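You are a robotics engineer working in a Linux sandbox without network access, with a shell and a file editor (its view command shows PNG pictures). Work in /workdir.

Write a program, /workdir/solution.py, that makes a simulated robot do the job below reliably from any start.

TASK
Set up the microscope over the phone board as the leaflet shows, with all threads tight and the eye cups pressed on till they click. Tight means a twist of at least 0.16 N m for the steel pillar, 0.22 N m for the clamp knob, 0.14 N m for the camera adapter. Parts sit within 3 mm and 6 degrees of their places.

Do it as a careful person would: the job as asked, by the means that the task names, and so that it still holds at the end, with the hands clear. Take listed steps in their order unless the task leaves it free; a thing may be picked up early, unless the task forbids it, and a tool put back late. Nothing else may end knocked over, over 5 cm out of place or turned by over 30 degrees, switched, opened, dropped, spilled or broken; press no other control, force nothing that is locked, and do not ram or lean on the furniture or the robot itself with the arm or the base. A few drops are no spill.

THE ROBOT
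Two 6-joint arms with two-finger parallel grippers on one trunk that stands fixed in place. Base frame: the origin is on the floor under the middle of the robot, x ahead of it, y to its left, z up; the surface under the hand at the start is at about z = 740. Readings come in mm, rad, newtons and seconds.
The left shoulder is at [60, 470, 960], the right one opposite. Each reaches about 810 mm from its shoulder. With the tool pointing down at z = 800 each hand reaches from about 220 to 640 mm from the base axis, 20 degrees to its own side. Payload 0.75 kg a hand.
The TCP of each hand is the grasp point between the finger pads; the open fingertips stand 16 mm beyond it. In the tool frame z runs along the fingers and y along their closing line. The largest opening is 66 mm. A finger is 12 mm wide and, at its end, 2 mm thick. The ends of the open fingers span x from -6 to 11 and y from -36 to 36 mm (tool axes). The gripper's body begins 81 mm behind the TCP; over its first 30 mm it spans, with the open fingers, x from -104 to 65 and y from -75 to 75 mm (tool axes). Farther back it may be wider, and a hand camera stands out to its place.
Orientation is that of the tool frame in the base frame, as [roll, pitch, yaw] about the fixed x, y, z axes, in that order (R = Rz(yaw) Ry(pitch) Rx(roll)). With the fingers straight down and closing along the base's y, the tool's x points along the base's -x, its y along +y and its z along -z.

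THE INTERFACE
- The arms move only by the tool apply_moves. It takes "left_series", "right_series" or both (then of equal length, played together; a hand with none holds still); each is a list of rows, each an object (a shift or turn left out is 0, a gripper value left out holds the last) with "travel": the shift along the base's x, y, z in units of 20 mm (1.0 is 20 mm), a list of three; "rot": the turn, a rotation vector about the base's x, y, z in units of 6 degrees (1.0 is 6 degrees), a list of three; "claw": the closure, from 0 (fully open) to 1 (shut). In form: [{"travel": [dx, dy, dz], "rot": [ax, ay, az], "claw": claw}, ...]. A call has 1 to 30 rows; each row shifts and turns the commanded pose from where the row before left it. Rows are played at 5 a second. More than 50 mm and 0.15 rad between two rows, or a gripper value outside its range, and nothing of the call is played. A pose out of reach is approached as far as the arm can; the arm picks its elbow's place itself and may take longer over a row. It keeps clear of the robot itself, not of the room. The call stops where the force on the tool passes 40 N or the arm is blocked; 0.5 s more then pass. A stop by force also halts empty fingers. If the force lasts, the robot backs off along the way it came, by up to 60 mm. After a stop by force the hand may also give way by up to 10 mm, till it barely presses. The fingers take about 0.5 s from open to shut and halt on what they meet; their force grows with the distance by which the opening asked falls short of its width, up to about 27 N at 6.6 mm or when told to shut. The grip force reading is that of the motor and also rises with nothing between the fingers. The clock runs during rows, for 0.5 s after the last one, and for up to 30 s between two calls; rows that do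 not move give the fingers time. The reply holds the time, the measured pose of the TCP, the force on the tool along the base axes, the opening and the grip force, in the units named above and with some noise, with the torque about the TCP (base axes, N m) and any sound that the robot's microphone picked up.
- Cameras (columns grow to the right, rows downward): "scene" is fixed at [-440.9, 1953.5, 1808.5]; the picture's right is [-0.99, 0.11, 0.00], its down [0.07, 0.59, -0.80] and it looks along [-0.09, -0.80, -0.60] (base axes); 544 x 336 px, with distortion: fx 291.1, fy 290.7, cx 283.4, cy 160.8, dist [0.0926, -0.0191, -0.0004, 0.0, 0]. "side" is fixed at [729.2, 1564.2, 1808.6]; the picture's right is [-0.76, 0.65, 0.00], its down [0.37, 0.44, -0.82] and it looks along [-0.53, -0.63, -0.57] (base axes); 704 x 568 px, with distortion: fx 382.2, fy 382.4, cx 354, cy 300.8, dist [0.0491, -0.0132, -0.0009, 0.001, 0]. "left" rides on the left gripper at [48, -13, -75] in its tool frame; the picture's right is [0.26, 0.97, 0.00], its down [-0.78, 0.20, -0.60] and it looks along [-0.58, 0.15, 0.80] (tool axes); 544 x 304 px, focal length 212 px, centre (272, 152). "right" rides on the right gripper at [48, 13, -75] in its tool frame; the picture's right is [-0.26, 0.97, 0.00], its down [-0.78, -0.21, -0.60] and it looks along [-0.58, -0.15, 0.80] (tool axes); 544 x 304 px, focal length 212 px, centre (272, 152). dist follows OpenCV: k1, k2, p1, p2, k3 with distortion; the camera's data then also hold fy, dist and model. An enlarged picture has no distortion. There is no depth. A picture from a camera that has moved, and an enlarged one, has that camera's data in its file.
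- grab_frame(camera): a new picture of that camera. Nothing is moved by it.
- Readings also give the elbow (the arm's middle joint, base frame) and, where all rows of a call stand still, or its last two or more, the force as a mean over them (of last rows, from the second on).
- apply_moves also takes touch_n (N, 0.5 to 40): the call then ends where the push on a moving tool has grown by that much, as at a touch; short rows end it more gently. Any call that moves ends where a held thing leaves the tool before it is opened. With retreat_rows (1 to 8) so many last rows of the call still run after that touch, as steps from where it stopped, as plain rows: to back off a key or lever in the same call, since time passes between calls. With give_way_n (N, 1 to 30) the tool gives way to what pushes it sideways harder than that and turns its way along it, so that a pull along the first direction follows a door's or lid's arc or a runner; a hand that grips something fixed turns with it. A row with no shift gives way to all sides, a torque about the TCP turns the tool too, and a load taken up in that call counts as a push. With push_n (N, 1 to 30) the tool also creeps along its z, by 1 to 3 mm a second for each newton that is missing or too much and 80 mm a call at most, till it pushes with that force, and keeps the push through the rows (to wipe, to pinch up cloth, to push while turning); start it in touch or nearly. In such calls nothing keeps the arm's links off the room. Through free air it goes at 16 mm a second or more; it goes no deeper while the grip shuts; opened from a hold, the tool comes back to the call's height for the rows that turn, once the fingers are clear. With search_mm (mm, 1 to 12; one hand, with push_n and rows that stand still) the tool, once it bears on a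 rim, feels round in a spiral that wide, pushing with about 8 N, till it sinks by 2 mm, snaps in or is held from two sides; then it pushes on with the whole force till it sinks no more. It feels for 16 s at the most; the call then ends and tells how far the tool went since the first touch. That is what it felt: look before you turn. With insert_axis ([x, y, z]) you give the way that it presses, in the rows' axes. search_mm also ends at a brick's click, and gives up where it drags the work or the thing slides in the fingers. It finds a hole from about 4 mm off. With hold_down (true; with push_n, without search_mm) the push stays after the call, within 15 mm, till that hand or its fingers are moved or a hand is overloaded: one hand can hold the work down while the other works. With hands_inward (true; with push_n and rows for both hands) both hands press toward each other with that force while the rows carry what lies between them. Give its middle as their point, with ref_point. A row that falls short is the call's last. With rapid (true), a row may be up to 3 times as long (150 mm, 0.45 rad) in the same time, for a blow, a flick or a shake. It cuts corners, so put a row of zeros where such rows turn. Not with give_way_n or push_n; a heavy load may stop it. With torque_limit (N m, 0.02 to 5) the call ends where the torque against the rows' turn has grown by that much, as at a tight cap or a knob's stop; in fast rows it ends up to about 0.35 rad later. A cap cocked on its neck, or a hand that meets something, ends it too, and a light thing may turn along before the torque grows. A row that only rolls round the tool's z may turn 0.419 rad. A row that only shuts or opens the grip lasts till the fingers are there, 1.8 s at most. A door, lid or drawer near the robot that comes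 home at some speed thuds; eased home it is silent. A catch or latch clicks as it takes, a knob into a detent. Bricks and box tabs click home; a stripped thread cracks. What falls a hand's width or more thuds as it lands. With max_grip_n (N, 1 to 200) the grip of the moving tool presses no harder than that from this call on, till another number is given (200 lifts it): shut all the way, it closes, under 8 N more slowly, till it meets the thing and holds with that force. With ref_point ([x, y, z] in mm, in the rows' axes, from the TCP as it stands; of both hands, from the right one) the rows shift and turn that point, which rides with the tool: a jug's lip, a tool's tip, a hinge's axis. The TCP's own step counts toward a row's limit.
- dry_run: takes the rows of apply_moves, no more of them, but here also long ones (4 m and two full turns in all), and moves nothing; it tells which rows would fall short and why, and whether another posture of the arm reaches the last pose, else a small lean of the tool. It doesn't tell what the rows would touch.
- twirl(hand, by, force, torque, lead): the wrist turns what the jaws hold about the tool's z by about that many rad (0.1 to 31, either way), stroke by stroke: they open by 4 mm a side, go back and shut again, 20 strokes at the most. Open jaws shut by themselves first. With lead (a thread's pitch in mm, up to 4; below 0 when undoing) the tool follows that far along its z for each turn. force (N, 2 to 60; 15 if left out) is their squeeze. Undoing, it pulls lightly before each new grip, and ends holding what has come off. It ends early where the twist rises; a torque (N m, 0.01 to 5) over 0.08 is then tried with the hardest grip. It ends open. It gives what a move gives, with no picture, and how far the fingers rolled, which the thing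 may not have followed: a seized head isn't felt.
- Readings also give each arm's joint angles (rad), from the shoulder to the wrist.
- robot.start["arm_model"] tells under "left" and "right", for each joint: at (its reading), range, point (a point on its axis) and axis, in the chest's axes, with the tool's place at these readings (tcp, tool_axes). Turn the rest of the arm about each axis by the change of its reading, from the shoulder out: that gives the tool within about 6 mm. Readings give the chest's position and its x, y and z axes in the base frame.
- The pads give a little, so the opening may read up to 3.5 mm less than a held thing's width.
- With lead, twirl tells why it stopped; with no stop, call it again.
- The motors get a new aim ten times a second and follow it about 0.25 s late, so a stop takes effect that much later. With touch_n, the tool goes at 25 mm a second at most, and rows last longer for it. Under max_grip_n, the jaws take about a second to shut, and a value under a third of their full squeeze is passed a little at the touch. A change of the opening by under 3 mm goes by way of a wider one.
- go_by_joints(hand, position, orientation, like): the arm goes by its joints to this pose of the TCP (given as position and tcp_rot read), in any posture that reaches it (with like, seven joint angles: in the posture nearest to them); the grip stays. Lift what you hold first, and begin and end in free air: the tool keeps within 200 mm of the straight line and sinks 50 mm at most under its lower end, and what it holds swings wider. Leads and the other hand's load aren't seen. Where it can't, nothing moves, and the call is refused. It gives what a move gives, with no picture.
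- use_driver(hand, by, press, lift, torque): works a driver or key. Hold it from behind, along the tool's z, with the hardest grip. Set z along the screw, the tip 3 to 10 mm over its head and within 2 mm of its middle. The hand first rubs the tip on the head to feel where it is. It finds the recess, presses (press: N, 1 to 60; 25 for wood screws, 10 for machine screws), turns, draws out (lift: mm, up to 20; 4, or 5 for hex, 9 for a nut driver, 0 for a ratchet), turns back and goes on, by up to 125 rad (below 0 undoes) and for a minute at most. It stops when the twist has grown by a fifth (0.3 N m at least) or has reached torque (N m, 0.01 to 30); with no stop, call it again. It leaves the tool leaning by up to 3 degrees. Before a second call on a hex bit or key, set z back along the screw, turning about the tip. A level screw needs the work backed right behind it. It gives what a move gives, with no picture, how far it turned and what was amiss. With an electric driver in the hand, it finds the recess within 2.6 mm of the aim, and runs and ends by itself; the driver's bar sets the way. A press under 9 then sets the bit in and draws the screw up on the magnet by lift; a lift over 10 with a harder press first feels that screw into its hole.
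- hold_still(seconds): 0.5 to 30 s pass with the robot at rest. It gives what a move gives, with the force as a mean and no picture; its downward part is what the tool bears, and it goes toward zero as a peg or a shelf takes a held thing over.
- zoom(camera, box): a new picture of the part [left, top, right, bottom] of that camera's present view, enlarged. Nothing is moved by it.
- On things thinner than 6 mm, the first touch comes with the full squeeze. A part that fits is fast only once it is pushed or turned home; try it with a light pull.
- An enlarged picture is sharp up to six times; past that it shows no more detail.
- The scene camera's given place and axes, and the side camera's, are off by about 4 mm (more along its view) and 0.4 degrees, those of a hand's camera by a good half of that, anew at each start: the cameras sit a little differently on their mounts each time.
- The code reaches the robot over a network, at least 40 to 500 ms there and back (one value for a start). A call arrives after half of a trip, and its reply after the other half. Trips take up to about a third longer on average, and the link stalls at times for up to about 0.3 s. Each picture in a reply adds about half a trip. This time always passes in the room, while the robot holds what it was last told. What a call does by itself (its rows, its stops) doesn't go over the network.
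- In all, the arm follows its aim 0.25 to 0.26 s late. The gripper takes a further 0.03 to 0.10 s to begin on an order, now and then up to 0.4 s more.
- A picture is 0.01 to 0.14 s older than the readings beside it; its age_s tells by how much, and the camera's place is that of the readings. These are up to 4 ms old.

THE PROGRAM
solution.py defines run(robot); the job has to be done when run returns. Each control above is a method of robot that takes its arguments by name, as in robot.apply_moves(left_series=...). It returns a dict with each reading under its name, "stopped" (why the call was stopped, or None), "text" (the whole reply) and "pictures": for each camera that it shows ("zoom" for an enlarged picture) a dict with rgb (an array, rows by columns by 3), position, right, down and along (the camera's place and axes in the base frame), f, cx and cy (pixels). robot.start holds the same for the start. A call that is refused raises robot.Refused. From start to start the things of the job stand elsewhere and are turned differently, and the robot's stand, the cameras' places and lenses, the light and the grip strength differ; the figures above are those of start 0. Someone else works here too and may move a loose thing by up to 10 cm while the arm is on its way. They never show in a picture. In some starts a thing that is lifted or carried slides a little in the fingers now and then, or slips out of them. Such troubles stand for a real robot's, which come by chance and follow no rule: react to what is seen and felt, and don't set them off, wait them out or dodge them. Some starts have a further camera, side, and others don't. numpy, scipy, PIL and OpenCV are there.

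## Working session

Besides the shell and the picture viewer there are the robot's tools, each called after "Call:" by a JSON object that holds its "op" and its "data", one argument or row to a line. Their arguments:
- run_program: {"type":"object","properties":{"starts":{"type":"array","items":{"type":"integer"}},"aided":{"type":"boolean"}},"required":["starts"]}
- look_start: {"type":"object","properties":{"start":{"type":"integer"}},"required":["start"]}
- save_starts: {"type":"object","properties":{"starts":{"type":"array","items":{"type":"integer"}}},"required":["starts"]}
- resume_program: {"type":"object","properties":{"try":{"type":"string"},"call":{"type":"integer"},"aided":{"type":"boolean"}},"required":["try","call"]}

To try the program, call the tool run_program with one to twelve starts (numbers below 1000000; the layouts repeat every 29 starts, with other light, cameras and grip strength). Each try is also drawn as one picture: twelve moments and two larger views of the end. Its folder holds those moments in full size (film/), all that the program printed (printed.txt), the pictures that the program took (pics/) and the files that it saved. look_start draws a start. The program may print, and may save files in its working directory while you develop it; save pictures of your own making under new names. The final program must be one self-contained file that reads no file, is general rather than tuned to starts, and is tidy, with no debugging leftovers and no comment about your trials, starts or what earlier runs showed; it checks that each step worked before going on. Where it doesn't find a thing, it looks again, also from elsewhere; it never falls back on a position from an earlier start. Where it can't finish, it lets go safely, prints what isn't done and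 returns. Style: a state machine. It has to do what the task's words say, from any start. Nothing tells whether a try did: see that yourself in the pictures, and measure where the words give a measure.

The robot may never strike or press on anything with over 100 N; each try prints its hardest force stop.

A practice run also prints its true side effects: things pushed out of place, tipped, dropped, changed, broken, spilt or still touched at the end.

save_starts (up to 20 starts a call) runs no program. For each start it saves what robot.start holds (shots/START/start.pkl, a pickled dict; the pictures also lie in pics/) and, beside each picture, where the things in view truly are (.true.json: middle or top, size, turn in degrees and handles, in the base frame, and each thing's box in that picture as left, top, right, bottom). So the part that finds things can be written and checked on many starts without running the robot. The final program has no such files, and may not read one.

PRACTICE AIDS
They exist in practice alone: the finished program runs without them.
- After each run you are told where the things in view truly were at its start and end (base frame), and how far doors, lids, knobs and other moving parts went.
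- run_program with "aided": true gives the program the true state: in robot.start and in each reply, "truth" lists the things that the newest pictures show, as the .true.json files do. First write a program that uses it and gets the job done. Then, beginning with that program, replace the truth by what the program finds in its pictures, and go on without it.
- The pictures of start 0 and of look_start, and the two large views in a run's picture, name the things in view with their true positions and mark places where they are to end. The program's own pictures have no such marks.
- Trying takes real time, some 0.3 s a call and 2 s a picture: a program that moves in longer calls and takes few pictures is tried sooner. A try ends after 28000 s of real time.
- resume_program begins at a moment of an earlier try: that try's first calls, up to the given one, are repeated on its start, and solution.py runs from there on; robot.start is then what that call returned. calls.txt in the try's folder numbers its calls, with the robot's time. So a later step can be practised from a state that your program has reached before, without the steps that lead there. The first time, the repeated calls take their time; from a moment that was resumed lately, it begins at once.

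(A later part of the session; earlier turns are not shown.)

```bash
cd /workdir && cat src/40_arm.py src/50_scene.py src/55_calibration.py
```

```text
# --------------------------------------------------------------------------
# One arm: kinematics, the errors of its readings, and joint-level moves
# --------------------------------------------------------------------------

UPPER_ARM, FOREARM, HAND = np.array([59.55, 0, 300.0]), 300.0, 199.74
LOWEST = np.array([-3.0, -1.7, 0.42, -2.95, 0.22, -2.98])
HIGHEST = np.array([3.0, 1.2, 2.75, 2.95, 1.95, 2.98])
FRICTION = np.array([4.7, 12.5, 6.0, 2.0, 2.5, 1.7]) / 1000
SOFTNESS = np.array([20.0, 3.3, 3.3, 18.0, 15.0, 60.0]) / 1000
JOINT_AXES = (2, 1, 1, 2, 1, 2)
LINKS = np.array([EYE, EYE, pose(p=UPPER_ARM), shift(0, 0, FOREARM), EYE, EYE, shift(0, 0, HAND)])
LEVERS = np.array([600.0, 600.0, 450.0, 150.0, 220.0, 90.0])
FRAME = np.array([544.0, 304.0])


class Trouble(Exception):
    """A step did not go as planned; it may be tried again."""


class Blocked(Trouble):
    """A move was stopped on its way."""


def link_frames(q):
    """Frames of the six joints and of the tool, seen from the shoulder (q may hold many postures)."""
    steps = np.tile(LINKS, q.shape[:-1] + (1, 1, 1))
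    cos, sin = np.cos(q), np.sin(q)
    for k, axis in enumerate(JOINT_AXES):
        i, j = (axis + 1) % 3, (axis + 2) % 3
        steps[..., k, i, i] = steps[..., k, j, j] = cos[..., k]
        steps[..., k, j, i], steps[..., k, i, j] = sin[..., k], -sin[..., k]
    return list(itertools.accumulate((steps[..., k, :, :] for k in range(7)), np.matmul))


def jacobian(q):
    frames = link_frames(q)
    axes = np.array([T[:3, k] for T, k in zip(frames, JOINT_AXES)])
    levers = frames[6][:3, 3] - np.array([T[:3, 3] for T in frames[:6]])
    return np.vstack([np.cross(axes, levers).T, axes.T])


def joint_solution(T):
    """Joints for one or many tool poses seen from the shoulder, with the wrist bent forward."""
    wrist = T[..., :3, 3] - HAND * T[..., :3, 2]
    x, y, z = wrist[..., 0], wrist[..., 1], wrist[..., 2]
    upper, lean = norm(UPPER_ARM), np.arctan2(UPPER_ARM[0], UPPER_ARM[2])
    elbow = np.arccos(np.clip((x * x + y * y + z * z - upper ** 2 - FOREARM ** 2) / (2 * upper * FOREARM), -1, 1))
    q = np.zeros(T.shape[:-2] + (6,))
    q[..., 0], q[..., 2] = np.arctan2(y, x), elbow + lean
    q[..., 1] = (np.arctan2(np.hypot(x, y), z) - lean
                 - np.arctan2(FOREARM * np.sin(elbow), upper + FOREARM * np.cos(elbow)))
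    M = np.swapaxes(link_frames(q)[2][..., :3, :3], -1, -2) @ T[..., :3, :3]
    q[..., 3] = np.arctan2(M[..., 1, 2], M[..., 0, 2])
    q[..., 4] = np.arccos(np.clip(M[..., 2, 2], -1, 1))
    q[..., 5] = np.arctan2(M[..., 2, 1], -M[..., 2, 0])
    return q


def leeway(q):
    """How far each posture is from the nearest joint limit or singular pose, in rad."""
    return np.minimum(q - LOWEST, HIGHEST - q).min(-1)


def sag(q):
    """How far the arm's own weight turns each joint beyond its aim."""
    upper = np.sin(q[1] + 0.196)
    fore, hand = np.sin(q[1] + q[2]), link_frames(q)[6][:3, 2] @ (np.cos(q[0]), np.sin(q[0]), 0)
    elbow = 0.0098 * fore + 0.0012 * hand
    return np.array([0, 0.017 * upper + elbow, elbow, 0, 0.002 * hand, 0])


class Arm:
    def __init__(self, rig, name, side):
        self.rig, self.name = rig, name
        self.shoulder = np.array([60.0, 470.0 * side, 960.0])
        self.signs = np.array([-side, 1, 1, -side, 1, -side])
        self.errors = np.zeros(15)
        self.read(rig.robot.start)
        first = rig.robot.start["pictures"][name]
        self.given_mount = inv(self.read_tool) @ camera_pose(first)
        self.tint = Picture(first, camera_pose(first), finger_bodies(inv(self.mount()), self.opening)).table_tint()
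        self.aim = self.goal = self.q
        self.drag, self.trim = np.zeros(6), np.zeros(6)
        self.claw, self.held, self.parked = OPEN, None, False
        self.home = self.solve(shift(300, 430 * side, 1080) @ turn_y(np.pi))

    def read(self, reply):
        self.read_tool = pose(Rotation.from_euler("xyz", reply[self.name + "_tcp_rot"]).as_matrix(),
                              reply[self.name + "_position"])
        self.q = joint_solution(pose(p=-self.shoulder) @ self.read_tool)
        self.opening, self.grip = reply[self.name + "_grip_width"], reply[self.name + "_grip_force"]
        self.force = np.array(reply.get(self.name + "_mean force", reply[self.name + "_wrist_force"]))
        self.moment = np.array(reply[self.name + "_moment"])

    def tool(self, q=None, errors=None):
        """The tool's true pose at these joint readings."""
        errors = self.errors if errors is None else errors
        return pose(p=self.shoulder + errors[6:9]) @ link_frames((self.q if q is None else q) + errors[:6])[6]

    def mount(self, errors=None):
        return self.given_mount @ nudge((self.errors if errors is None else errors)[9:])

    def solve(self, T):
        """Joint readings at which the tool is truly at T."""
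        return wrap(joint_solution(pose(p=-self.shoulder - self.errors[6:9]) @ T) - self.errors[:6])

    def balls(self, postures, opening, load=None):
        """For each posture, balls (x, y, z, radius) that fill the hand, its load and the forearm."""
        frames = link_frames(postures + self.errors[:6])
        finger = FINGER_BALLS + (0, opening / 2, 0, 0)
        hand = [finger, finger * (1, -1, 1, 1), PALM_BALLS, np.r_[apply(self.given_mount, (0, 0, -10)), 21]]
        hand = np.vstack(hand + ([] if load is None else [load]))
        groups = [(frames[6], hand), (frames[2], FOREARM_BALLS)]
        middles = [b[:, :3] @ np.swapaxes(T[:, :3, :3], 1, 2) + T[:, None, :3, 3] for T, b in groups]
        radii = np.r_[hand[:, 3], FOREARM_BALLS[:, 3]]
        return np.concatenate(middles, 1) + self.shoulder + self.errors[6:9], radii

    def camera(self, q=None):
        return self.tool(q) @ self.mount()

    def line(self, A, B, step=8.0):
        """Joints along the straight way from A to B, or None where there is no such way."""
        change = offset(A, B)
        count = int(max(norm(change[:3]) / step, norm(change[3:]) / 0.05)) + 2
        path = self.solve(np.array([between(A, B, t) for t in np.linspace(0, 1, count)]))
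        return path if leeway(path).min() > -0.06 and abs(np.diff(path, axis=0)).max() < 0.5 else None

    @staticmethod
    def timed(path, speed):
        """One posture for each row along the path, easing in and out (speed in mm/s)."""
        dense = np.vstack([path[0]] + [np.linspace(a, b, int(abs(b - a).max() / 0.04) + 2)[1:]
                                       for a, b in zip(path, path[1:])])
        tools = link_frames(dense)[6]
        turns = Rotation.from_matrix(tools[1:, :3, :3] @ np.swapaxes(tools[:-1, :3, :3], 1, 2)).magnitude()
        rows = np.max([np.linalg.norm(np.diff(tools[:, :3, 3], axis=0), axis=1) / min(speed / 5, 38),
                       turns / min(speed / 500, 0.115), abs(np.diff(dense, axis=0)).max(1) / 0.2], axis=0) + 1e-9
        marks = np.r_[0, np.cumsum(rows)]
        count = int(marks[-1] + 1) + (2 if marks[-1] > 1.5 else 0)
        pace = np.minimum(np.minimum(np.arange(count) + 1, count - np.arange(count)) * 0.34, 1)
        times = np.cumsum(pace) / pace.sum() * marks[-1]
        return list(np.array([np.interp(times, marks, column) for column in dense.T]).T)

    def follow(self, postures, opening=None, push=None, **options):
        """Plays one posture a row, aiming off by sag and friction, and by what a push (N) takes."""
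        self.claw = self.claw if opening is None else opening
        for first in range(0, len(postures), 30):
            rows, before = [], link_frames(self.aim)[6]
            for q in postures[first:first + 30]:
                self.drag = np.clip(self.drag + (q - self.goal) / 0.0015, -1, 1)
                self.goal = q
                self.aim = q - sag(q) + FRICTION * self.drag + self.trim
                if push is not None:
                    self.aim = self.aim + SOFTNESS * (jacobian(q)[:3].T @ push) / 1000
                after = link_frames(self.aim)[6]
                rows.append({"travel": ((after - before)[:3, 3] / 20).tolist(),
                             "rot": (rotvec(after[:3, :3] @ before[:3, :3].T) / (6 * DEG)).tolist(),
                             "claw": float(np.clip(1 - self.claw / OPEN, 0, 1))})
                before = after
            reply = self.rig.call("apply_moves", **{self.name + "_series": rows}, **options)
            if reply["stopped"] or any("reach" in key for key in reply):
                self.aim = self.goal = self.q
                raise Blocked(f"the {self.name} arm was stopped: {reply['stopped']}")

    def travel(self, corners, speed=190.0, **options):
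        corners = [self.goal] + list(corners)
        self.follow([q for pair in zip(corners, corners[1:]) for q in self.timed(pair, speed)], **options)

    def slide(self, T, speed=60.0, **options):
        path = self.line(self.tool(self.goal), T)
        if path is None:
            raise Trouble(f"the {self.name} arm cannot go straight on")
        self.follow(self.timed(path, speed), **options)

    def settle(self, T, miss, limit, tries=4):
        """Corrects the aim till miss(tool) is under the limit."""
        target = self.solve(T)
        for _ in range(tries):
            if miss(self.tool()) < limit:
                break
            self.trim = np.clip(self.trim + 0.6 * (self.goal - self.q), -0.05, 0.05)
            self.goal = self.q
            self.follow([target])
        return miss(self.tool())

    def jump(self, q):
        """Goes by the robot's own joint move, which also brings aim and command together."""
        T = pose(p=self.shoulder) @ link_frames(q)[6]
        self.rig.call("go_by_joints", hand=self.name, position=T[:3, 3].tolist(),
                      orientation=Rotation.from_matrix(T[:3, :3]).as_euler("xyz").tolist(),
                      like=np.insert(q * self.signs, 2, 0).tolist())
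        self.aim, self.goal, self.trim, self.drag = q, self.q, np.zeros(6), np.zeros(6)

    def snap(self, points=None, box=None):
        """A picture of this hand's camera, enlarged round the given points or to a box of pixels."""
        if points is not None:
            local = apply(inv(self.camera()), points)
            pixels = self.rig.lens * local[:, :2] / np.maximum(local[:, 2:], 10) + FRAME / 2
            low, high = np.clip(pixels.min(0), 0, FRAME), np.clip(pixels.max(0), 0, FRAME)
            half = FRAME / 2 * np.clip(((high - low) / FRAME).max(), 0.2, 1)
            middle = np.clip((low + high) / 2, half, FRAME - half)
            box = np.r_[middle - half, middle + half].tolist()
        if box is None:
            data = self.rig.call("grab_frame", camera=self.name)["pictures"][self.name]
        else:
            data = self.rig.call("zoom", camera=self.name, box=box)["pictures"]["zoom"]
        q = joint_solution(pose(p=-self.shoulder) @ camera_pose(data) @ inv(self.given_mount))
        picture = Picture(data, self.camera(q), finger_bodies(inv(self.mount()), self.opening), self.tint)
        picture.q, picture.tool = q, self.tool(q)
        return picture


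def camera_pose(data):
    u, _, v = np.linalg.svd(np.array([data["right"], data["down"], data["along"]], float).T)
    return pose(u @ v, data["position"])


class Rig:
    """The robot with its two arms and its latest readings."""

    def __init__(self, robot):
        self.robot, self.lens, self.sounds = robot, robot.start["pictures"]["right"]["f"], []
        self.right, self.left = Arm(self, "right", -1), Arm(self, "left", 1)
        self.arms = [self.right, self.left]

    def call(self, tool, **arguments):
        try:
            reply = getattr(self.robot, tool)(**arguments)
        except self.robot.Refused as reason:
            raise Trouble(f"{tool} was refused: {reason}") from None
        for arm in self.arms:
            if arm.name + "_position" in reply:
                arm.read(reply)
        self.sounds += [str(value) for key, value in reply.items() if "sound" in key or "heard" in key]
        return reply


# --------------------------------------------------------------------------
# The scene: what stands where, and ways through it
# --------------------------------------------------------------------------

class Thing(Body):
    """A part of the kit or another known thing. Once mounted, it has the pose `seat` on its `host`."""

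    def __init__(self, name, T):
        super().__init__(SHAPES[name], T)
        self.name, self.host, self.seat = name, None, None

    def chain(self):
        return [self] + (self.host.chain() if self.host else [])


def block(low, high, T=EYE):
    """A space that the arms keep out of."""
    return Body(Shape(1e4).box(low, high, GREY).done(), T)


class Scene:
    FAR = 50.0

    def __init__(self):
        self.things, self.blocks = [], []
        self.trunk = block((-300, -560, 0), (185, 560, 835))
        self.random = np.random.default_rng(1)

    def named(self, name):
        return [thing for thing in self.things if thing.name == name]

    def mount(self, thing, host, seat):
        thing.host, thing.seat = host, seat
        for each in sorted(self.things, key=lambda t: len(t.chain())):
            if each.host:
                each.T = each.host.T @ each.seat

    def obstacles(self, *without):
        return [self.trunk] + self.blocks + [t for t in self.things if not any(t is w for w in without)]

    def gaps(self, middles, radii, bodies):
        """The least distance of each row of balls to the table and to each of the bodies."""
        radii = np.broadcast_to(radii, middles.shape[:-1])
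        gaps = [(middles[..., 2] - radii).min(-1) - TABLE]
        low, high = middles.min((0, 1)) - radii.max() - self.FAR, middles.max((0, 1)) + radii.max() + self.FAR
        for body in bodies:
            if norm(body.middle - np.clip(body.middle, low, high)) < body.shape.size:
                near = ((middles - body.middle) ** 2).sum(-1) < (body.shape.size + radii + self.FAR) ** 2
                gap = np.full(radii.shape, self.FAR)
                gap[near] = body.shape.distance(apply(inv(body.T), middles[near])) - radii[near]
                gaps.append(gap.min(-1))
        return np.minimum(gaps, self.FAR)

    def room(self, arm, postures, opening=None):
        """For each posture, the free space round the arm and what it holds."""
        load = arm.held and arm.held.balls()
        middles, radii = arm.balls(np.atleast_2d(postures), arm.opening if opening is None else opening, load)
        return self.gaps(middles, radii, self.obstacles(arm.held and arm.held.thing)).min(0)

    def route(self, arm, target, opening=None, margin=22.0):
        """Corners of a free way in joint space from where the arm is to the target."""
        start, opening = arm.goal, max(arm.opening, opening or 0)
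        ends = np.array([start, target])
        tight = self.room(arm, ends, opening) - 1.5

        def length(a, b):
            return np.linalg.norm((a - b) * LEVERS, axis=-1)

        def free(a, b):
            way = np.linspace(a, b, int(length(a, b) / 12) + 2)
            need = np.minimum((tight + 0.12 * length(way[:, None], ends)).min(1), margin)
            return all((self.room(arm, way[part], opening) > need[part]).all()
                       for part in (slice(2, None, 6), slice(None)) if len(way[part]))

        def near(q, reach):
            steps = self.random.normal(size=(14, 6)) * (0.4, 0.4, 0.5, 0.5, 0.5, 0.5) + (0, -0.7, 0, 0, 0, 0)
            return [v for v in np.clip(q + reach * steps, LOWEST + 0.1, HIGHEST - 0.1) if free(q, v)]

        if free(start, target):
            return [target]
        firsts, lasts, tried = [start], [target], {(0, 0)}
        for reach in (0.15, 0.3, 0.5, 0.8, 0.3, 1.1):
            firsts, lasts = firsts + near(start, reach), lasts + near(target, reach)
            pairs = sorted(set(itertools.product(range(len(firsts)), range(len(lasts)))) - tried,
                           key=lambda p: (length(start, firsts[p[0]]) + length(firsts[p[0]], lasts[p[1]])
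                                          + length(lasts[p[1]], target)))
            for i, j in pairs[::max(1, len(pairs) // 40)]:
                tried.add((i, j))
                if free(firsts[i], lasts[j]):
                    return [firsts[i]] * (i > 0) + [lasts[j]] * (j > 0) + [target]
        raise Trouble(f"there is no free way for the {arm.name} arm")

    def go(self, arm, target, opening=None):
        """Takes the arm to a posture, once the other one is out of the way."""
        for other in arm.rig.arms:
            if other is not arm:
                self.park(other)
        arm.parked = False
        arm.travel(self.route(arm, target, opening), opening=opening)

    def park(self, arm):
        if not arm.parked:
            arm.travel(self.route(arm, arm.home))
            arm.jump(arm.home)
            arm.parked = True

    def viewpoints(self, arm, point, near, far, opening, slant=50 * DEG, above=8 * DEG, margin=22.0):
        """Free postures from which the hand's camera has the point a little above its picture's middle."""
        count, draw = 4000, self.random.uniform
        angles = np.c_[draw(-np.pi, np.pi, count), np.pi - slant * np.sqrt(draw(0, 1, count)), draw(-np.pi, np.pi, count)]
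        cameras = np.tile(EYE, (count, 1, 1))
        cameras[:, :3, :3] = Rotation.from_euler("ZYZ", angles).as_matrix()
        cameras[:, :3, 3] = point - cameras[:, :3, 2] * draw(near, far, (count, 1))
        postures = arm.solve(cameras @ turn_x(-above) @ inv(arm.mount()))
        postures = postures[(leeway(postures) > 0.2) & (abs(postures[:, 3]) < 1.9) & (postures[:, 4] < 1.7)][:400]
        return postures[self.room(arm, postures, opening) > margin] if len(postures) else postures


# --------------------------------------------------------------------------
# Calibration: the readings are off by degrees, so each arm learns its errors
# from views of its own fingers and of the fixed base
# --------------------------------------------------------------------------

class Calibration:
    ARM_SPREAD = np.r_[0.02, 0.015, 0.02, 0.06, 0.06, 0.06, [4.0] * 3, [2.0] * 3, [0.3 * DEG] * 3]
    SCATTER = spread(0.35, 0.35, 0.12, 0.12)

    def __init__(self, rig, base):
        self.arms, self.base, self.first_guess, self.views = rig.arms, base, base.T, []
        self.prior = np.r_[self.ARM_SPREAD, self.ARM_SPREAD, 40.0, 40.0, 8 * DEG]
        self.state, self.cov = np.zeros(33), np.diag(self.prior ** 2)

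    def base_pose(self, state):
        return self.first_guess @ shift(*state[30:32], 0) @ turn_z(state[32])

    def camera(self, arm, q, state):
        """The camera's pose as seen from the base, or from the tool if q is None."""
        errors = state[15 * self.arms.index(arm):][:15]
        return (EYE if q is None else inv(self.base_pose(state)) @ arm.tool(q, errors)) @ arm.mount(errors)

    def slope(self, arm, q):
        """How the camera's pose, in its own axes, follows the unknown errors."""
        back, J = inv(self.camera(arm, q, self.state)), np.zeros((6, 33))
        for k in np.r_[15 * self.arms.index(arm) + np.arange(15), 30:33]:
            D = (back @ self.camera(arm, q, self.state + 1e-5 * np.eye(33)[k]) - EYE) / 1e-5
            J[:, k] = np.r_[D[:3, 3], D[2, 1], D[0, 2], D[1, 0]]
        return J

    def doubt(self, arm, q):
        """Covariance of the camera's pose at this posture."""
        J = self.slope(arm, q)
        return J @ self.cov @ J.T + self.SCATTER

    def learn_fingers(self, arm, picture):
        """Fits the camera to the ends of its own open fingers; tells whether they were seen well."""
        picture.T, picture.blockers, fingers = arm.given_mount, [], finger_bodies(EYE, arm.opening)
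        fit = Fit([picture], fingers, [Unknown(picture.T, spread(2.5, 2.5, 0.3, 0.3), [picture])])
        fit.run()
        note("fingers", arm.name, fit.share(fingers[0]), fit.share(fingers[1]), offset(arm.given_mount, picture.T), fit=fit)  # DEV
        good = min(fit.share(finger) for finger in fingers) > 0.6
        if good:
            self.add(arm, None, picture.T, fit.seen, spread(0.15, 0.2, 0.05, 0.05))
        return good

    def learn(self, arm, picture, others=()):
        """Fits the camera to the base in the picture; tells whether that gave a good view."""
        unknown = Unknown(picture.T, 2 * self.doubt(arm, picture.q) + spread(2, 2, 0.4, 0.4), [picture])
        fit = Fit([picture], [self.base], [unknown], others)
        fit.glance(0)
        fit.run(4)
        note("learn", arm.name, fit.share(self.base), fit.surprise, fit=fit)  # DEV
        good = fit.share(self.base) > 0.62 and fit.support[id(self.base)][0] > 60
        if good:
            self.add(arm, picture.q, inv(self.base.T) @ picture.T, fit.seen, self.SCATTER)
        return good

    def add(self, arm, q, seen, sharpness, scatter):
        self.views.append((arm, q, seen, np.linalg.inv(np.linalg.inv(sharpness + 1e-4 * np.eye(6)) + scatter)))
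        for robust in (0, 0, 1, 1):
            info, pull = np.diag(self.prior ** -2), -self.state / self.prior ** 2
            for seer, q, seen, weight in self.views:
                miss, J = offset(self.camera(seer, q, self.state), seen), self.slope(seer, q)
                weight = weight / (1 + robust * miss @ weight @ miss / 25)
                info, pull = info + J.T @ weight @ J, pull + J.T @ weight @ miss
            self.cov = np.linalg.inv(info)
            self.state = self.state + self.cov @ pull
        self.base.T = self.base_pose(self.state)
        for k, each in enumerate(self.arms):
            each.errors = self.state[15 * k:15 * k + 15]

    def count(self, arm, fingers=False):
        return sum(seer is arm and (q is None) == fingers for seer, q, _, _ in self.views)

    def most_telling(self, arm, postures):
        """The posture whose view would teach the most, without going far for it."""
        def gain(q):
            return np.linalg.slogdet(self.doubt(arm, q))[1] - norm((q - arm.goal) * LEVERS) / 500
        return max(postures[:25], key=gain)
```

```bash
cd /workdir && cat src/60_survey.py src/70_plan.py
```

```text
# --------------------------------------------------------------------------
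# Finding things on the table
# --------------------------------------------------------------------------

def resting(name, lies, turns):
    """The ways a thing may stand, with its middle over the origin."""
    poses = [turn_z(a * DEG) @ T for T in lies for a in turns]
    return np.array([shift(*-apply(T, SHAPES[name].middle)[:2], 0) @ T for T in poses])


HALF, FULL = range(0, 180, 12), range(0, 360, 12)
LYING = [shift(0, 0, 5.2) @ turn_x(side * 87 * DEG) for side in (1, -1)]
RESTS = {name: resting(name, *ways) for name, ways in {
    **{name: ([EYE], [0]) for name in SHAPES},
    "stage mat": ([EYE], HALF), "board rest": ([EYE], HALF), "lamp holder": ([EYE], HALF),
    "phone board": ([shift(0, 0, 12)], FULL), "spot lamp": (LYING, FULL),
    "focus arm": ([EYE], FULL), "microscope head": ([EYE], FULL), "leaflet": ([EYE], range(-21, 22, 3)),
}.items()}
LOPSIDED = ("phone board", "spot lamp", "focus arm", "microscope head")
ROUND = [name for name, poses in RESTS.items() if len(poses) == 1 and name != "base"]


def table_grid(step, low=(190, -730), high=(880, 520)):
    x, y = np.meshgrid(np.arange(low[0], high[0], step), np.arange(low[1], high[1], step), indexing="ij")
    return np.stack([x, y, np.full(x.shape, TABLE)], -1)


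def looseness(thing, across, spin):
    """An unknown for a thing that rests on the table, turning about its middle."""
    lean = 5.0 if thing.name == "spot lamp" else 0.6
    spin = 0.01 if thing.name in ROUND else spin
    return Unknown(pose(p=thing.middle), spread(across, 0.7 + lean / 2, lean, spin), [thing])


class Search:
    """Explains the colours in some pictures by things that stand on the table."""

    STEP = 6

    def __init__(self, pictures, known):
        self.pictures, self.known, self.refuted = pictures, [], []
        self.cells = table_grid(self.STEP)
        views, bare = self.votes([picture.odds for picture in pictures])
        self.seen, self.bare = views > 0, bare > 0
        plain = cv2.erode(self.bare.astype(np.uint8), np.ones((5, 5))) > 0
        self.low = self.cells[plain].min(0)[:2] - 2.5 * self.STEP if plain.any() else np.zeros(2)
        self.busy = cv2.dilate((bare < 0.55 * views).astype(np.uint8), np.ones((5, 5))) > 0
        self.odds = []
        for picture in pictures:
            rays, eye = picture.rays(2), picture.T[:3, 3]
            ground = eye + rays * ((TABLE - eye[2]) / np.minimum(rays[..., 2:], -1e-3))
            self.odds.append(picture.odds * np.pad((ground[..., :2] > self.low).all(-1) & (ground[..., 0] < 1100), 1))
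        for thing in known:
            self.explain(thing)

    def votes(self, odds):
        """For each cell, how many pictures show it, and how many show it as bare table."""
        views, bare = np.zeros((2,) + self.cells.shape[:2])
        for picture, planes in zip(self.pictures, odds):
            local = apply(inv(picture.T), self.cells)
            pixels = picture.project(local)
            table = picture.sample(planes[-1], pixels / 2 + 0.75)[..., 0]
            seen = picture.inside(pixels) & (local[..., 2] > 20) & (table != 0)
            views, bare = views + seen, bare + seen * (table > 0)
        return views, bare

    def strange(self):
        """The cells that are neither bare nor explained."""
        views, bare = self.votes(self.odds)
        return cv2.morphologyEx(((views > 0) & (bare == 0)).astype(np.uint8), cv2.MORPH_OPEN, np.ones((3, 3)))

    def blocks(self):
        """The wall beside the table, and low blocks over whatever else lies on it."""
        found = [block((-200, self.low[1] - 200, 0), (1200, self.low[1] + 3, 1600))]
        for x, y, wide, high, area in cv2.connectedComponentsWithStats(self.strange())[2][1:]:
            if area * self.STEP ** 2 > 2500 and area > 0.4 * wide * high:
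                found.append(block(self.cells[y, x], self.cells[y + high - 1, x + wide - 1] + 45 * UP))
        return found

    def explain(self, thing):
        """Takes the thing's pixels out of the evidence for others."""
        self.known.append(thing)
        self.bare |= self.seen & (thing.shape.distance(apply(inv(thing.T), self.cells + 6 * UP)) < 8)
        for picture, odds in zip(self.pictures, self.odds):
            eye = apply(inv(thing.T), picture.T[:3, 3])
            rays = picture.rays(2) @ thing.T[:3, :3]
            covered = thing.shape.hides(eye, eye + 1500 * rays.reshape(-1, 3), 1.5).reshape(rays.shape[:2])
            if thing.name == "board rest":
                odds[WHITE, 1:-1, 1:-1] *= ~covered
                odds[GREY, 1:-1, 1:-1] *= ~covered
            else:
                odds[:, 1:-1, 1:-1] *= ~covered

    def score(self, name, poses):
        total, middles = np.zeros(len(poses)), poses[:, :3, :3] @ SHAPES[name].middle + poses[:, :3, 3]
        for picture, odds in zip(self.pictures, self.odds):
            local = apply(inv(picture.T), middles)
            border = -picture.f * SHAPES[name].size / np.maximum(local[:, 2:], 20)
            near = np.flatnonzero((local[:, 2] > 20) & picture.inside(picture.project(local), border))
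            for part in np.array_split(near, len(near) // 2000 + 1):
                total[part] += picture.likeness(SHAPES[name], poses[part], odds)
        return total

    def openness(self, radius):
        """For each cell, the share of bare table in a ring round it."""
        steps = np.arange(-15, 16) * self.STEP
        ring = (abs(np.hypot(steps, steps[:, None]) - radius - 10) < 8).astype(np.float32)
        bare, seen = (cv2.filter2D(cells.astype(np.float32), -1, ring) for cells in (self.bare, self.seen))
        return np.clip(bare / (seen + 1), 0, 1)

    def candidates(self, name, where, count):
        """The best places for one kind of thing."""
        usable = np.zeros(self.busy.shape, bool)
        every = int(SHAPES[name].size / 90 + 1.4)
        usable[::every, ::every] = True
        for place in [place for kind, place in self.refuted if kind == name]:
            usable &= np.linalg.norm(self.cells[..., :2] - place, axis=-1) > 20
        usable &= self.busy & where(self.cells)
        alone = self.openness(min(SHAPES[name].size, 70))[usable] ** (3 * (name != "leaflet"))
        places, alone = self.cells[usable][alone > 0.02], alone[alone > 0.02]
        poses = np.repeat(RESTS[name][None], len(places), 0)
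        poses[..., :3, 3] += places[:, None]
        scores = self.score(name, poses.reshape(-1, 4, 4)).reshape(poses.shape[:2]) * alone[:, None]
        found = []
        for _ in range(count):
            if not scores.size or scores.max() <= 0:
                break
            place = places[scores.max(1).argmax()]
            near = np.linalg.norm(places - place, axis=1) < 25
            for _ in range(1 + (name in LOPSIDED)):
                i, j = np.unravel_index((scores * near[:, None]).argmax(), scores.shape)
                found.append((name, self.polish(name, poses[i, j]), place[:2]))
                scores[np.ix_(near, RESTS[name][:, :3, 1:3].reshape(-1, 6) @ poses[i, j, :3, 1:3].ravel() > 1.5)] = 0
            scores[near] = 0
        return found

    def polish(self, name, T):
        rng, middle = np.random.default_rng(0), pose(p=apply(T, SHAPES[name].middle))
        for size in (1.0, 0.4):
            steps = rng.normal(size=(60, 6)) * size * (3.5, 3.5, 0, 0, 0, 0 if name in ROUND else 0.08)
            poses = np.concatenate([[T], middle @ nudges(steps) @ inv(middle) @ T])
            T = poses[self.score(name, poses).argmax()]
        return T

    def confirm(self, name, T):
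        """Fits the edges; returns the thing and the share of its edges that are there."""
        thing = Thing(name, T)
        ranked = sorted(zip(self.pictures, self.odds), key=lambda p: -p[0].likeness(thing.shape, T[None], p[1])[0])
        pictures = [p for p, _ in ranked[:2] if p.inside(p.pixels(thing.middle), -p.f * thing.shape.size / 500)]
        unknowns = [looseness(thing, 3.0, 5.0)] + [Unknown(p.T, spread(0.7, 0.7, 0.15, 0.15), [p]) for p in pictures[1:]]
        fit = Fit(pictures, [thing], unknowns, self.known)
        fit.run(2)
        note("confirm", name, thing.T[:3, 3], fit.share(thing), fit=fit)  # DEV
        for unknown in unknowns[1:]:
            unknown.place(unknown.start)
        return thing, fit.share(thing)

    def find(self, names, where=lambda cells: True):
        """Those of the named things that the pictures show; the big ones are sought first."""
        missing, found = list(names), []
        for size in (150, 60, 0, 0, 0):
            kinds = [name for name in dict.fromkeys(missing) if SHAPES[name].size > size]
            options = [o for name in kinds for o in self.candidates(name, where, 2 + missing.count(name))]
            checked = {}
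            while options:
                weights = [self.score(name, T[None])[0] * checked.get(id(T), (None, 0.9))[1] ** 2
                           for name, T, _ in options]
                name, T, place = options[int(np.argmax(weights))]
                if max(weights) < 40:
                    break
                if id(T) not in checked:
                    checked[id(T)] = self.confirm(name, T)
                    continue
                thing, share = checked[id(T)]
                if share > 0.52 and not any(self.overlap(thing, other) for other in self.known):
                    note("found", name, thing.T[:3, 3], max(weights), share)  # DEV
                    found.append(thing)
                    self.explain(thing)
                    missing.remove(name)
                options = [o for o in options if o[0] in missing and o[1] is not T]
                self.refuted.append((name, place))
        return found

    @staticmethod
    def overlap(thing, other):
        inner = apply(inv(other.T) @ thing.T, thing.shape.patches[:, :3] - thing.shape.patches[:, 3:6])
        return (other.shape.distance(inner) < 0).mean() > 0.15


# --------------------------------------------------------------------------
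# Planning: how to hold each part, and by which stops it gets to its place
# --------------------------------------------------------------------------

class Hold:
    """A way to hold a part: the tool's pose in the part's frame, and the width between the pads."""

    def __init__(self, point, bite, width, azimuth, tilt):
        pad = (3.6 + 3 * np.sign(tilt) * (bite < 3), 0, TIP - bite)
        self.T = shift(*point) @ turn_z(azimuth * DEG) @ turn_y((180 - tilt) * DEG) @ shift(*-np.array(pad))
        self.pad, self.width, self.tilt = shift(*pad), width, tilt
        self.opening = min(OPEN, width + 18)
        self.cost = (tilt / (25 if bite < 3 else 70)) ** 2 + 0.6 * (tilt < 0)


def holds(name, *ways):
    """Those of the given ways at which the hand fits round the part."""
    every = [Hold(point, bite, width, azimuth, tilt) for point, bite, width, azimuths, tilts in ways
             for azimuth in azimuths for tilt in tilts]

    def fits(hold):
        finger = FINGER_BALLS + (0, hold.width / 2 + 0.6, 0, 0)
        balls = np.vstack([finger, finger * (1, -1, 1, 1), PALM_BALLS, (48, 0, -80, 28)])
        return (SHAPES[name].distance(apply(hold.T, balls[:, :3])) > balls[:, 3]).all()
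    return [hold for hold in every if fits(hold)]


TILTS, STEEP = (-40, -25, -12, 0, 12, 22, 32, 42), (-35, -20, 0, 15, 25, 35, 45, 55)
HOLDS = {name: holds(name, *ways) for name, ways in {
    "stage mat": [((0, 0, 3), 1.5, 56, [90], TILTS)],
    "phone board": [((0, 0, 1.4), 1.2, 26, [90, 270], TILTS)],
    "spot lamp": [((0, 0, 35), 4, 13.8, range(0, 360, 30), (-90, -70, -55, -45, -35, 35, 45, 55, 70, 90))],
    "steel pillar": [((0, 0, 70), 10, 28, [0], (35, 45, 55)), ((0, 0, 125), 9, 19.9, [0], STEEP)],
    "red collar": [((0, 0, 12), 7, 36, [0], STEEP)],
    "focus arm": [((0, 0, 24), 9, 36, [-30, -15, 0, 15, 30, 150, 165, 180, 195, 210], TILTS)],
    "brass washer": [((0, 0, 2.2), 1.3, 32, [0], TILTS)],
    "clamp knob": [((0, 0, 15.5), 5, 39.6, [0], STEEP)],
    "microscope head": [((14, 0, 80), 10, 55.2, [0, 180], TILTS), ((PORT_X, 0, 103.5), 4, 25.8, range(0, 360, 30), TILTS)],
    "camera adapter": [((0, 0, 19), 8, 30, [0], STEEP)],
    "blue camera": [((0, 0, 34), 8, 38, [0], STEEP)],
    "eyepiece": [((0, 0, 33), 7, 30, [0], STEEP)],
    "eye cup": [((0, 0, 12), 3.5, 36, [0], TILTS)],
}.items()}
SPIN = 15 * DEG
BACK = 45.0


def symmetries(name):
    turns = np.arange(24) * SPIN if name in ROUND else [0, np.pi] if name == "stage mat" else [0]
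    return np.array([turn_z(a) for a in turns])


class Place:
    """Where a part may rest: on the table, or on a host from which it comes free `rise` mm higher."""

    def __init__(self, seat, host=None, rise=0.0, twist=0.0, click=False):
        self.seat, self.host, self.rise, self.twist, self.click = seat, host, rise, twist, click

    @property
    def T(self):
        return self.host.T @ self.seat if self.host else self.seat

    def lifted(self, height):
        """The change of pose that draws a part off this place."""
        return pose(p=height * (self.T[:3, 2] if self.host else UP))


class Leg:
    """One carry. `pick` and `put` are the turns about its own axis at which the part is met."""

    def __init__(self, thing, arm, hold, source, pick, target, put):
        self.thing, self.arm, self.hold = thing, arm, hold
        self.source, self.pick, self.target, self.put = source, pick, target, put


class Planner:
    STOP = 5.0

    def __init__(self, rig, scene):
        self.arms, self.scene, self.failures = rig.arms, scene, []

    def awkwardness(self, arm, thing, tools, opening):
        """A cost for each row of tool poses; infinite where one is out of reach or in the way of something."""
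        q = arm.solve(tools)
        free = leeway(q).min(1)
        cost = np.where((free > 0.06) & (abs(np.diff(q, axis=1)).max((1, 2)) < 1.3), 4 * np.exp(-abs(free) / 0.13), np.inf)
        good = np.isfinite(cost)
        if good.any():
            gaps = self.scene.gaps(*arm.balls(q[good].reshape(-1, 6), opening), self.scene.obstacles(thing))
            gaps = gaps.reshape(len(gaps), good.sum(), -1).min(2)
            cost[good] += np.where(gaps > -0.3, 3 * np.exp(-abs(gaps) / 6), np.inf).sum(0)
        for failed, T in self.failures:
            cost += 6 * (failed is arm) * (abs(tools[:, 0] - T) * (1, 1, 1, 0.015) < 0.3).all((1, 2))
        return cost

    def costs(self, thing, place):
        """The cost of meeting the part at a place, for each arm, hold and symmetry."""
        options, turns = HOLDS[thing.name], symmetries(thing.name)
        tools = place.T @ turns @ np.array([hold.T for hold in options])[:, None]
        tools = np.stack([tools @ shift(0, 0, -BACK), tools, place.lifted(place.rise + 25) @ tools], 2)
        costs = np.zeros((len(self.arms),) + tools.shape[:2])
        for opening in {hold.opening for hold in options}:
            same = np.array([hold.opening == opening for hold in options])
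            for k, arm in enumerate(self.arms):
                cost = self.awkwardness(arm, thing, tools[same].reshape(-1, 3, 4, 4), opening)
                costs[k, same] = cost.reshape(-1, len(turns))
        return costs

    @staticmethod
    def sweeps(costs):
        """For each spin, how many steps the hand can turn clockwise from it."""
        free, steps = np.ones(costs.shape, bool), np.zeros(costs.shape, int)
        for k in range(1, 13):
            free &= np.roll(costs, k, -1) < 5
            steps += free
        return steps

    def stops(self, thing, bare):
        """Places where the part may be put down on its way."""
        radius = np.linalg.norm(thing.shape.patches[:, :3] - thing.shape.middle, axis=1).max()
        radius = radius if thing.name not in ROUND else thing.shape.high[0]
        others = self.scene.obstacles(thing)
        balls = bare[:, None] + np.arange(15, thing.shape.high[2] + 30, 30)[:, None] * UP
        room = self.scene.gaps(balls, radius, others)[1:].min(0, initial=Scene.FAR)
        reach = np.max([np.linalg.norm(bare - arm.shoulder, axis=1) for arm in self.arms[:1]], axis=0)
        merit = np.minimum(room, 45) - 0.2 * abs(reach - 560) - 0.5 * np.maximum(290 - bare[:, 0], 0)
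        merit[room < 14] = -np.inf
        lying = pose(thing.T[:3, :3]) if thing.name == "spot lamp" and not thing.host else EYE
        side = int(lying[2, 1] < 0)
        rest = LYING[side] if thing.name == "spot lamp" else EYE
        turns = [0] if thing.name in ROUND else range(0, 180 if thing.name == "stage mat" else 360, 30)
        places = []
        while len(places) < 12 * len(turns) and merit.max(initial=-np.inf) > -np.inf:
            spot = bare[merit.argmax()]
            merit[np.linalg.norm(bare - spot, axis=1) < 55] = -np.inf
            places += [Place(pose(p=spot) @ T) for T in resting(thing.name, [rest], turns)]
        if thing.name == "spot lamp":
            base = self.scene.named("base")[0]
            for y in (SOCKET_Y, -SOCKET_Y):
                seat = shift(STAGE_X, y, PLATE)
                if not any(t.host is base and t is not thing and norm(t.seat[:3, 3] - seat[:3, 3]) < 5
                           for t in self.scene.things):
                    places += [Place(seat @ turn_z(a * np.pi / 2), base, 16) for a in range(4)]
        return places

    def plan(self, thing, source, target, bare):
        """The first leg of the cheapest way from the source to the target."""
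        own = np.array([hold.cost for hold in HOLDS[thing.name]]) + np.array([[0.0], [0.3]])
        at_source, at_target = self.costs(thing, source), self.costs(thing, target)
        at_target[1] += 2
        if target.twist:
            steps = self.sweeps(at_target)
            at_target += np.where(steps < 3, np.inf, 0.4 * (12 - steps))
        places, costs = [target], [at_target]
        if (at_source.min(2) + at_target.min(2) + own).min() > (at_target.min(2) + own).min() + self.STOP + 2:
            places += self.stops(thing, bare)
            costs += [self.costs(thing, place) + 2.0 * bool(place.host) for place in places[1:]]
        least = np.array([cost.min(2) for cost in costs]).reshape(len(places), -1)
        hops = np.array([(row + least + own.ravel()).min(1) for row in least]) + self.STOP
        onward = np.r_[0, np.full(len(places) - 1, np.inf)]
        for _ in range(3):
            onward = np.minimum(onward, (hops + onward).min(1))
        totals = (at_source.min(2) + own).ravel() + least + onward[:, None]
        if not np.isfinite(totals.min()):
            raise Trouble(f"no way was found to bring the {thing.name} to its place")
        stop, way = np.unravel_index(totals.argmin(), totals.shape)
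        k, h = np.unravel_index(way, own.shape)
        turns = symmetries(thing.name)
        note("plan", thing.name, self.arms[k].name, "tilt", HOLDS[thing.name][h].tilt, "hold", h, "total", totals.min(), "pick", at_source[k, h].min(), "put", costs[stop][k, h].min(), "stop", stop, places[stop].T[:3, 3])  # DEV
        return Leg(thing, self.arms[k], HOLDS[thing.name][h], source, turns[at_source[k, h].argmin()],
                   places[stop], turns[costs[stop][k, h].argmin()])
```

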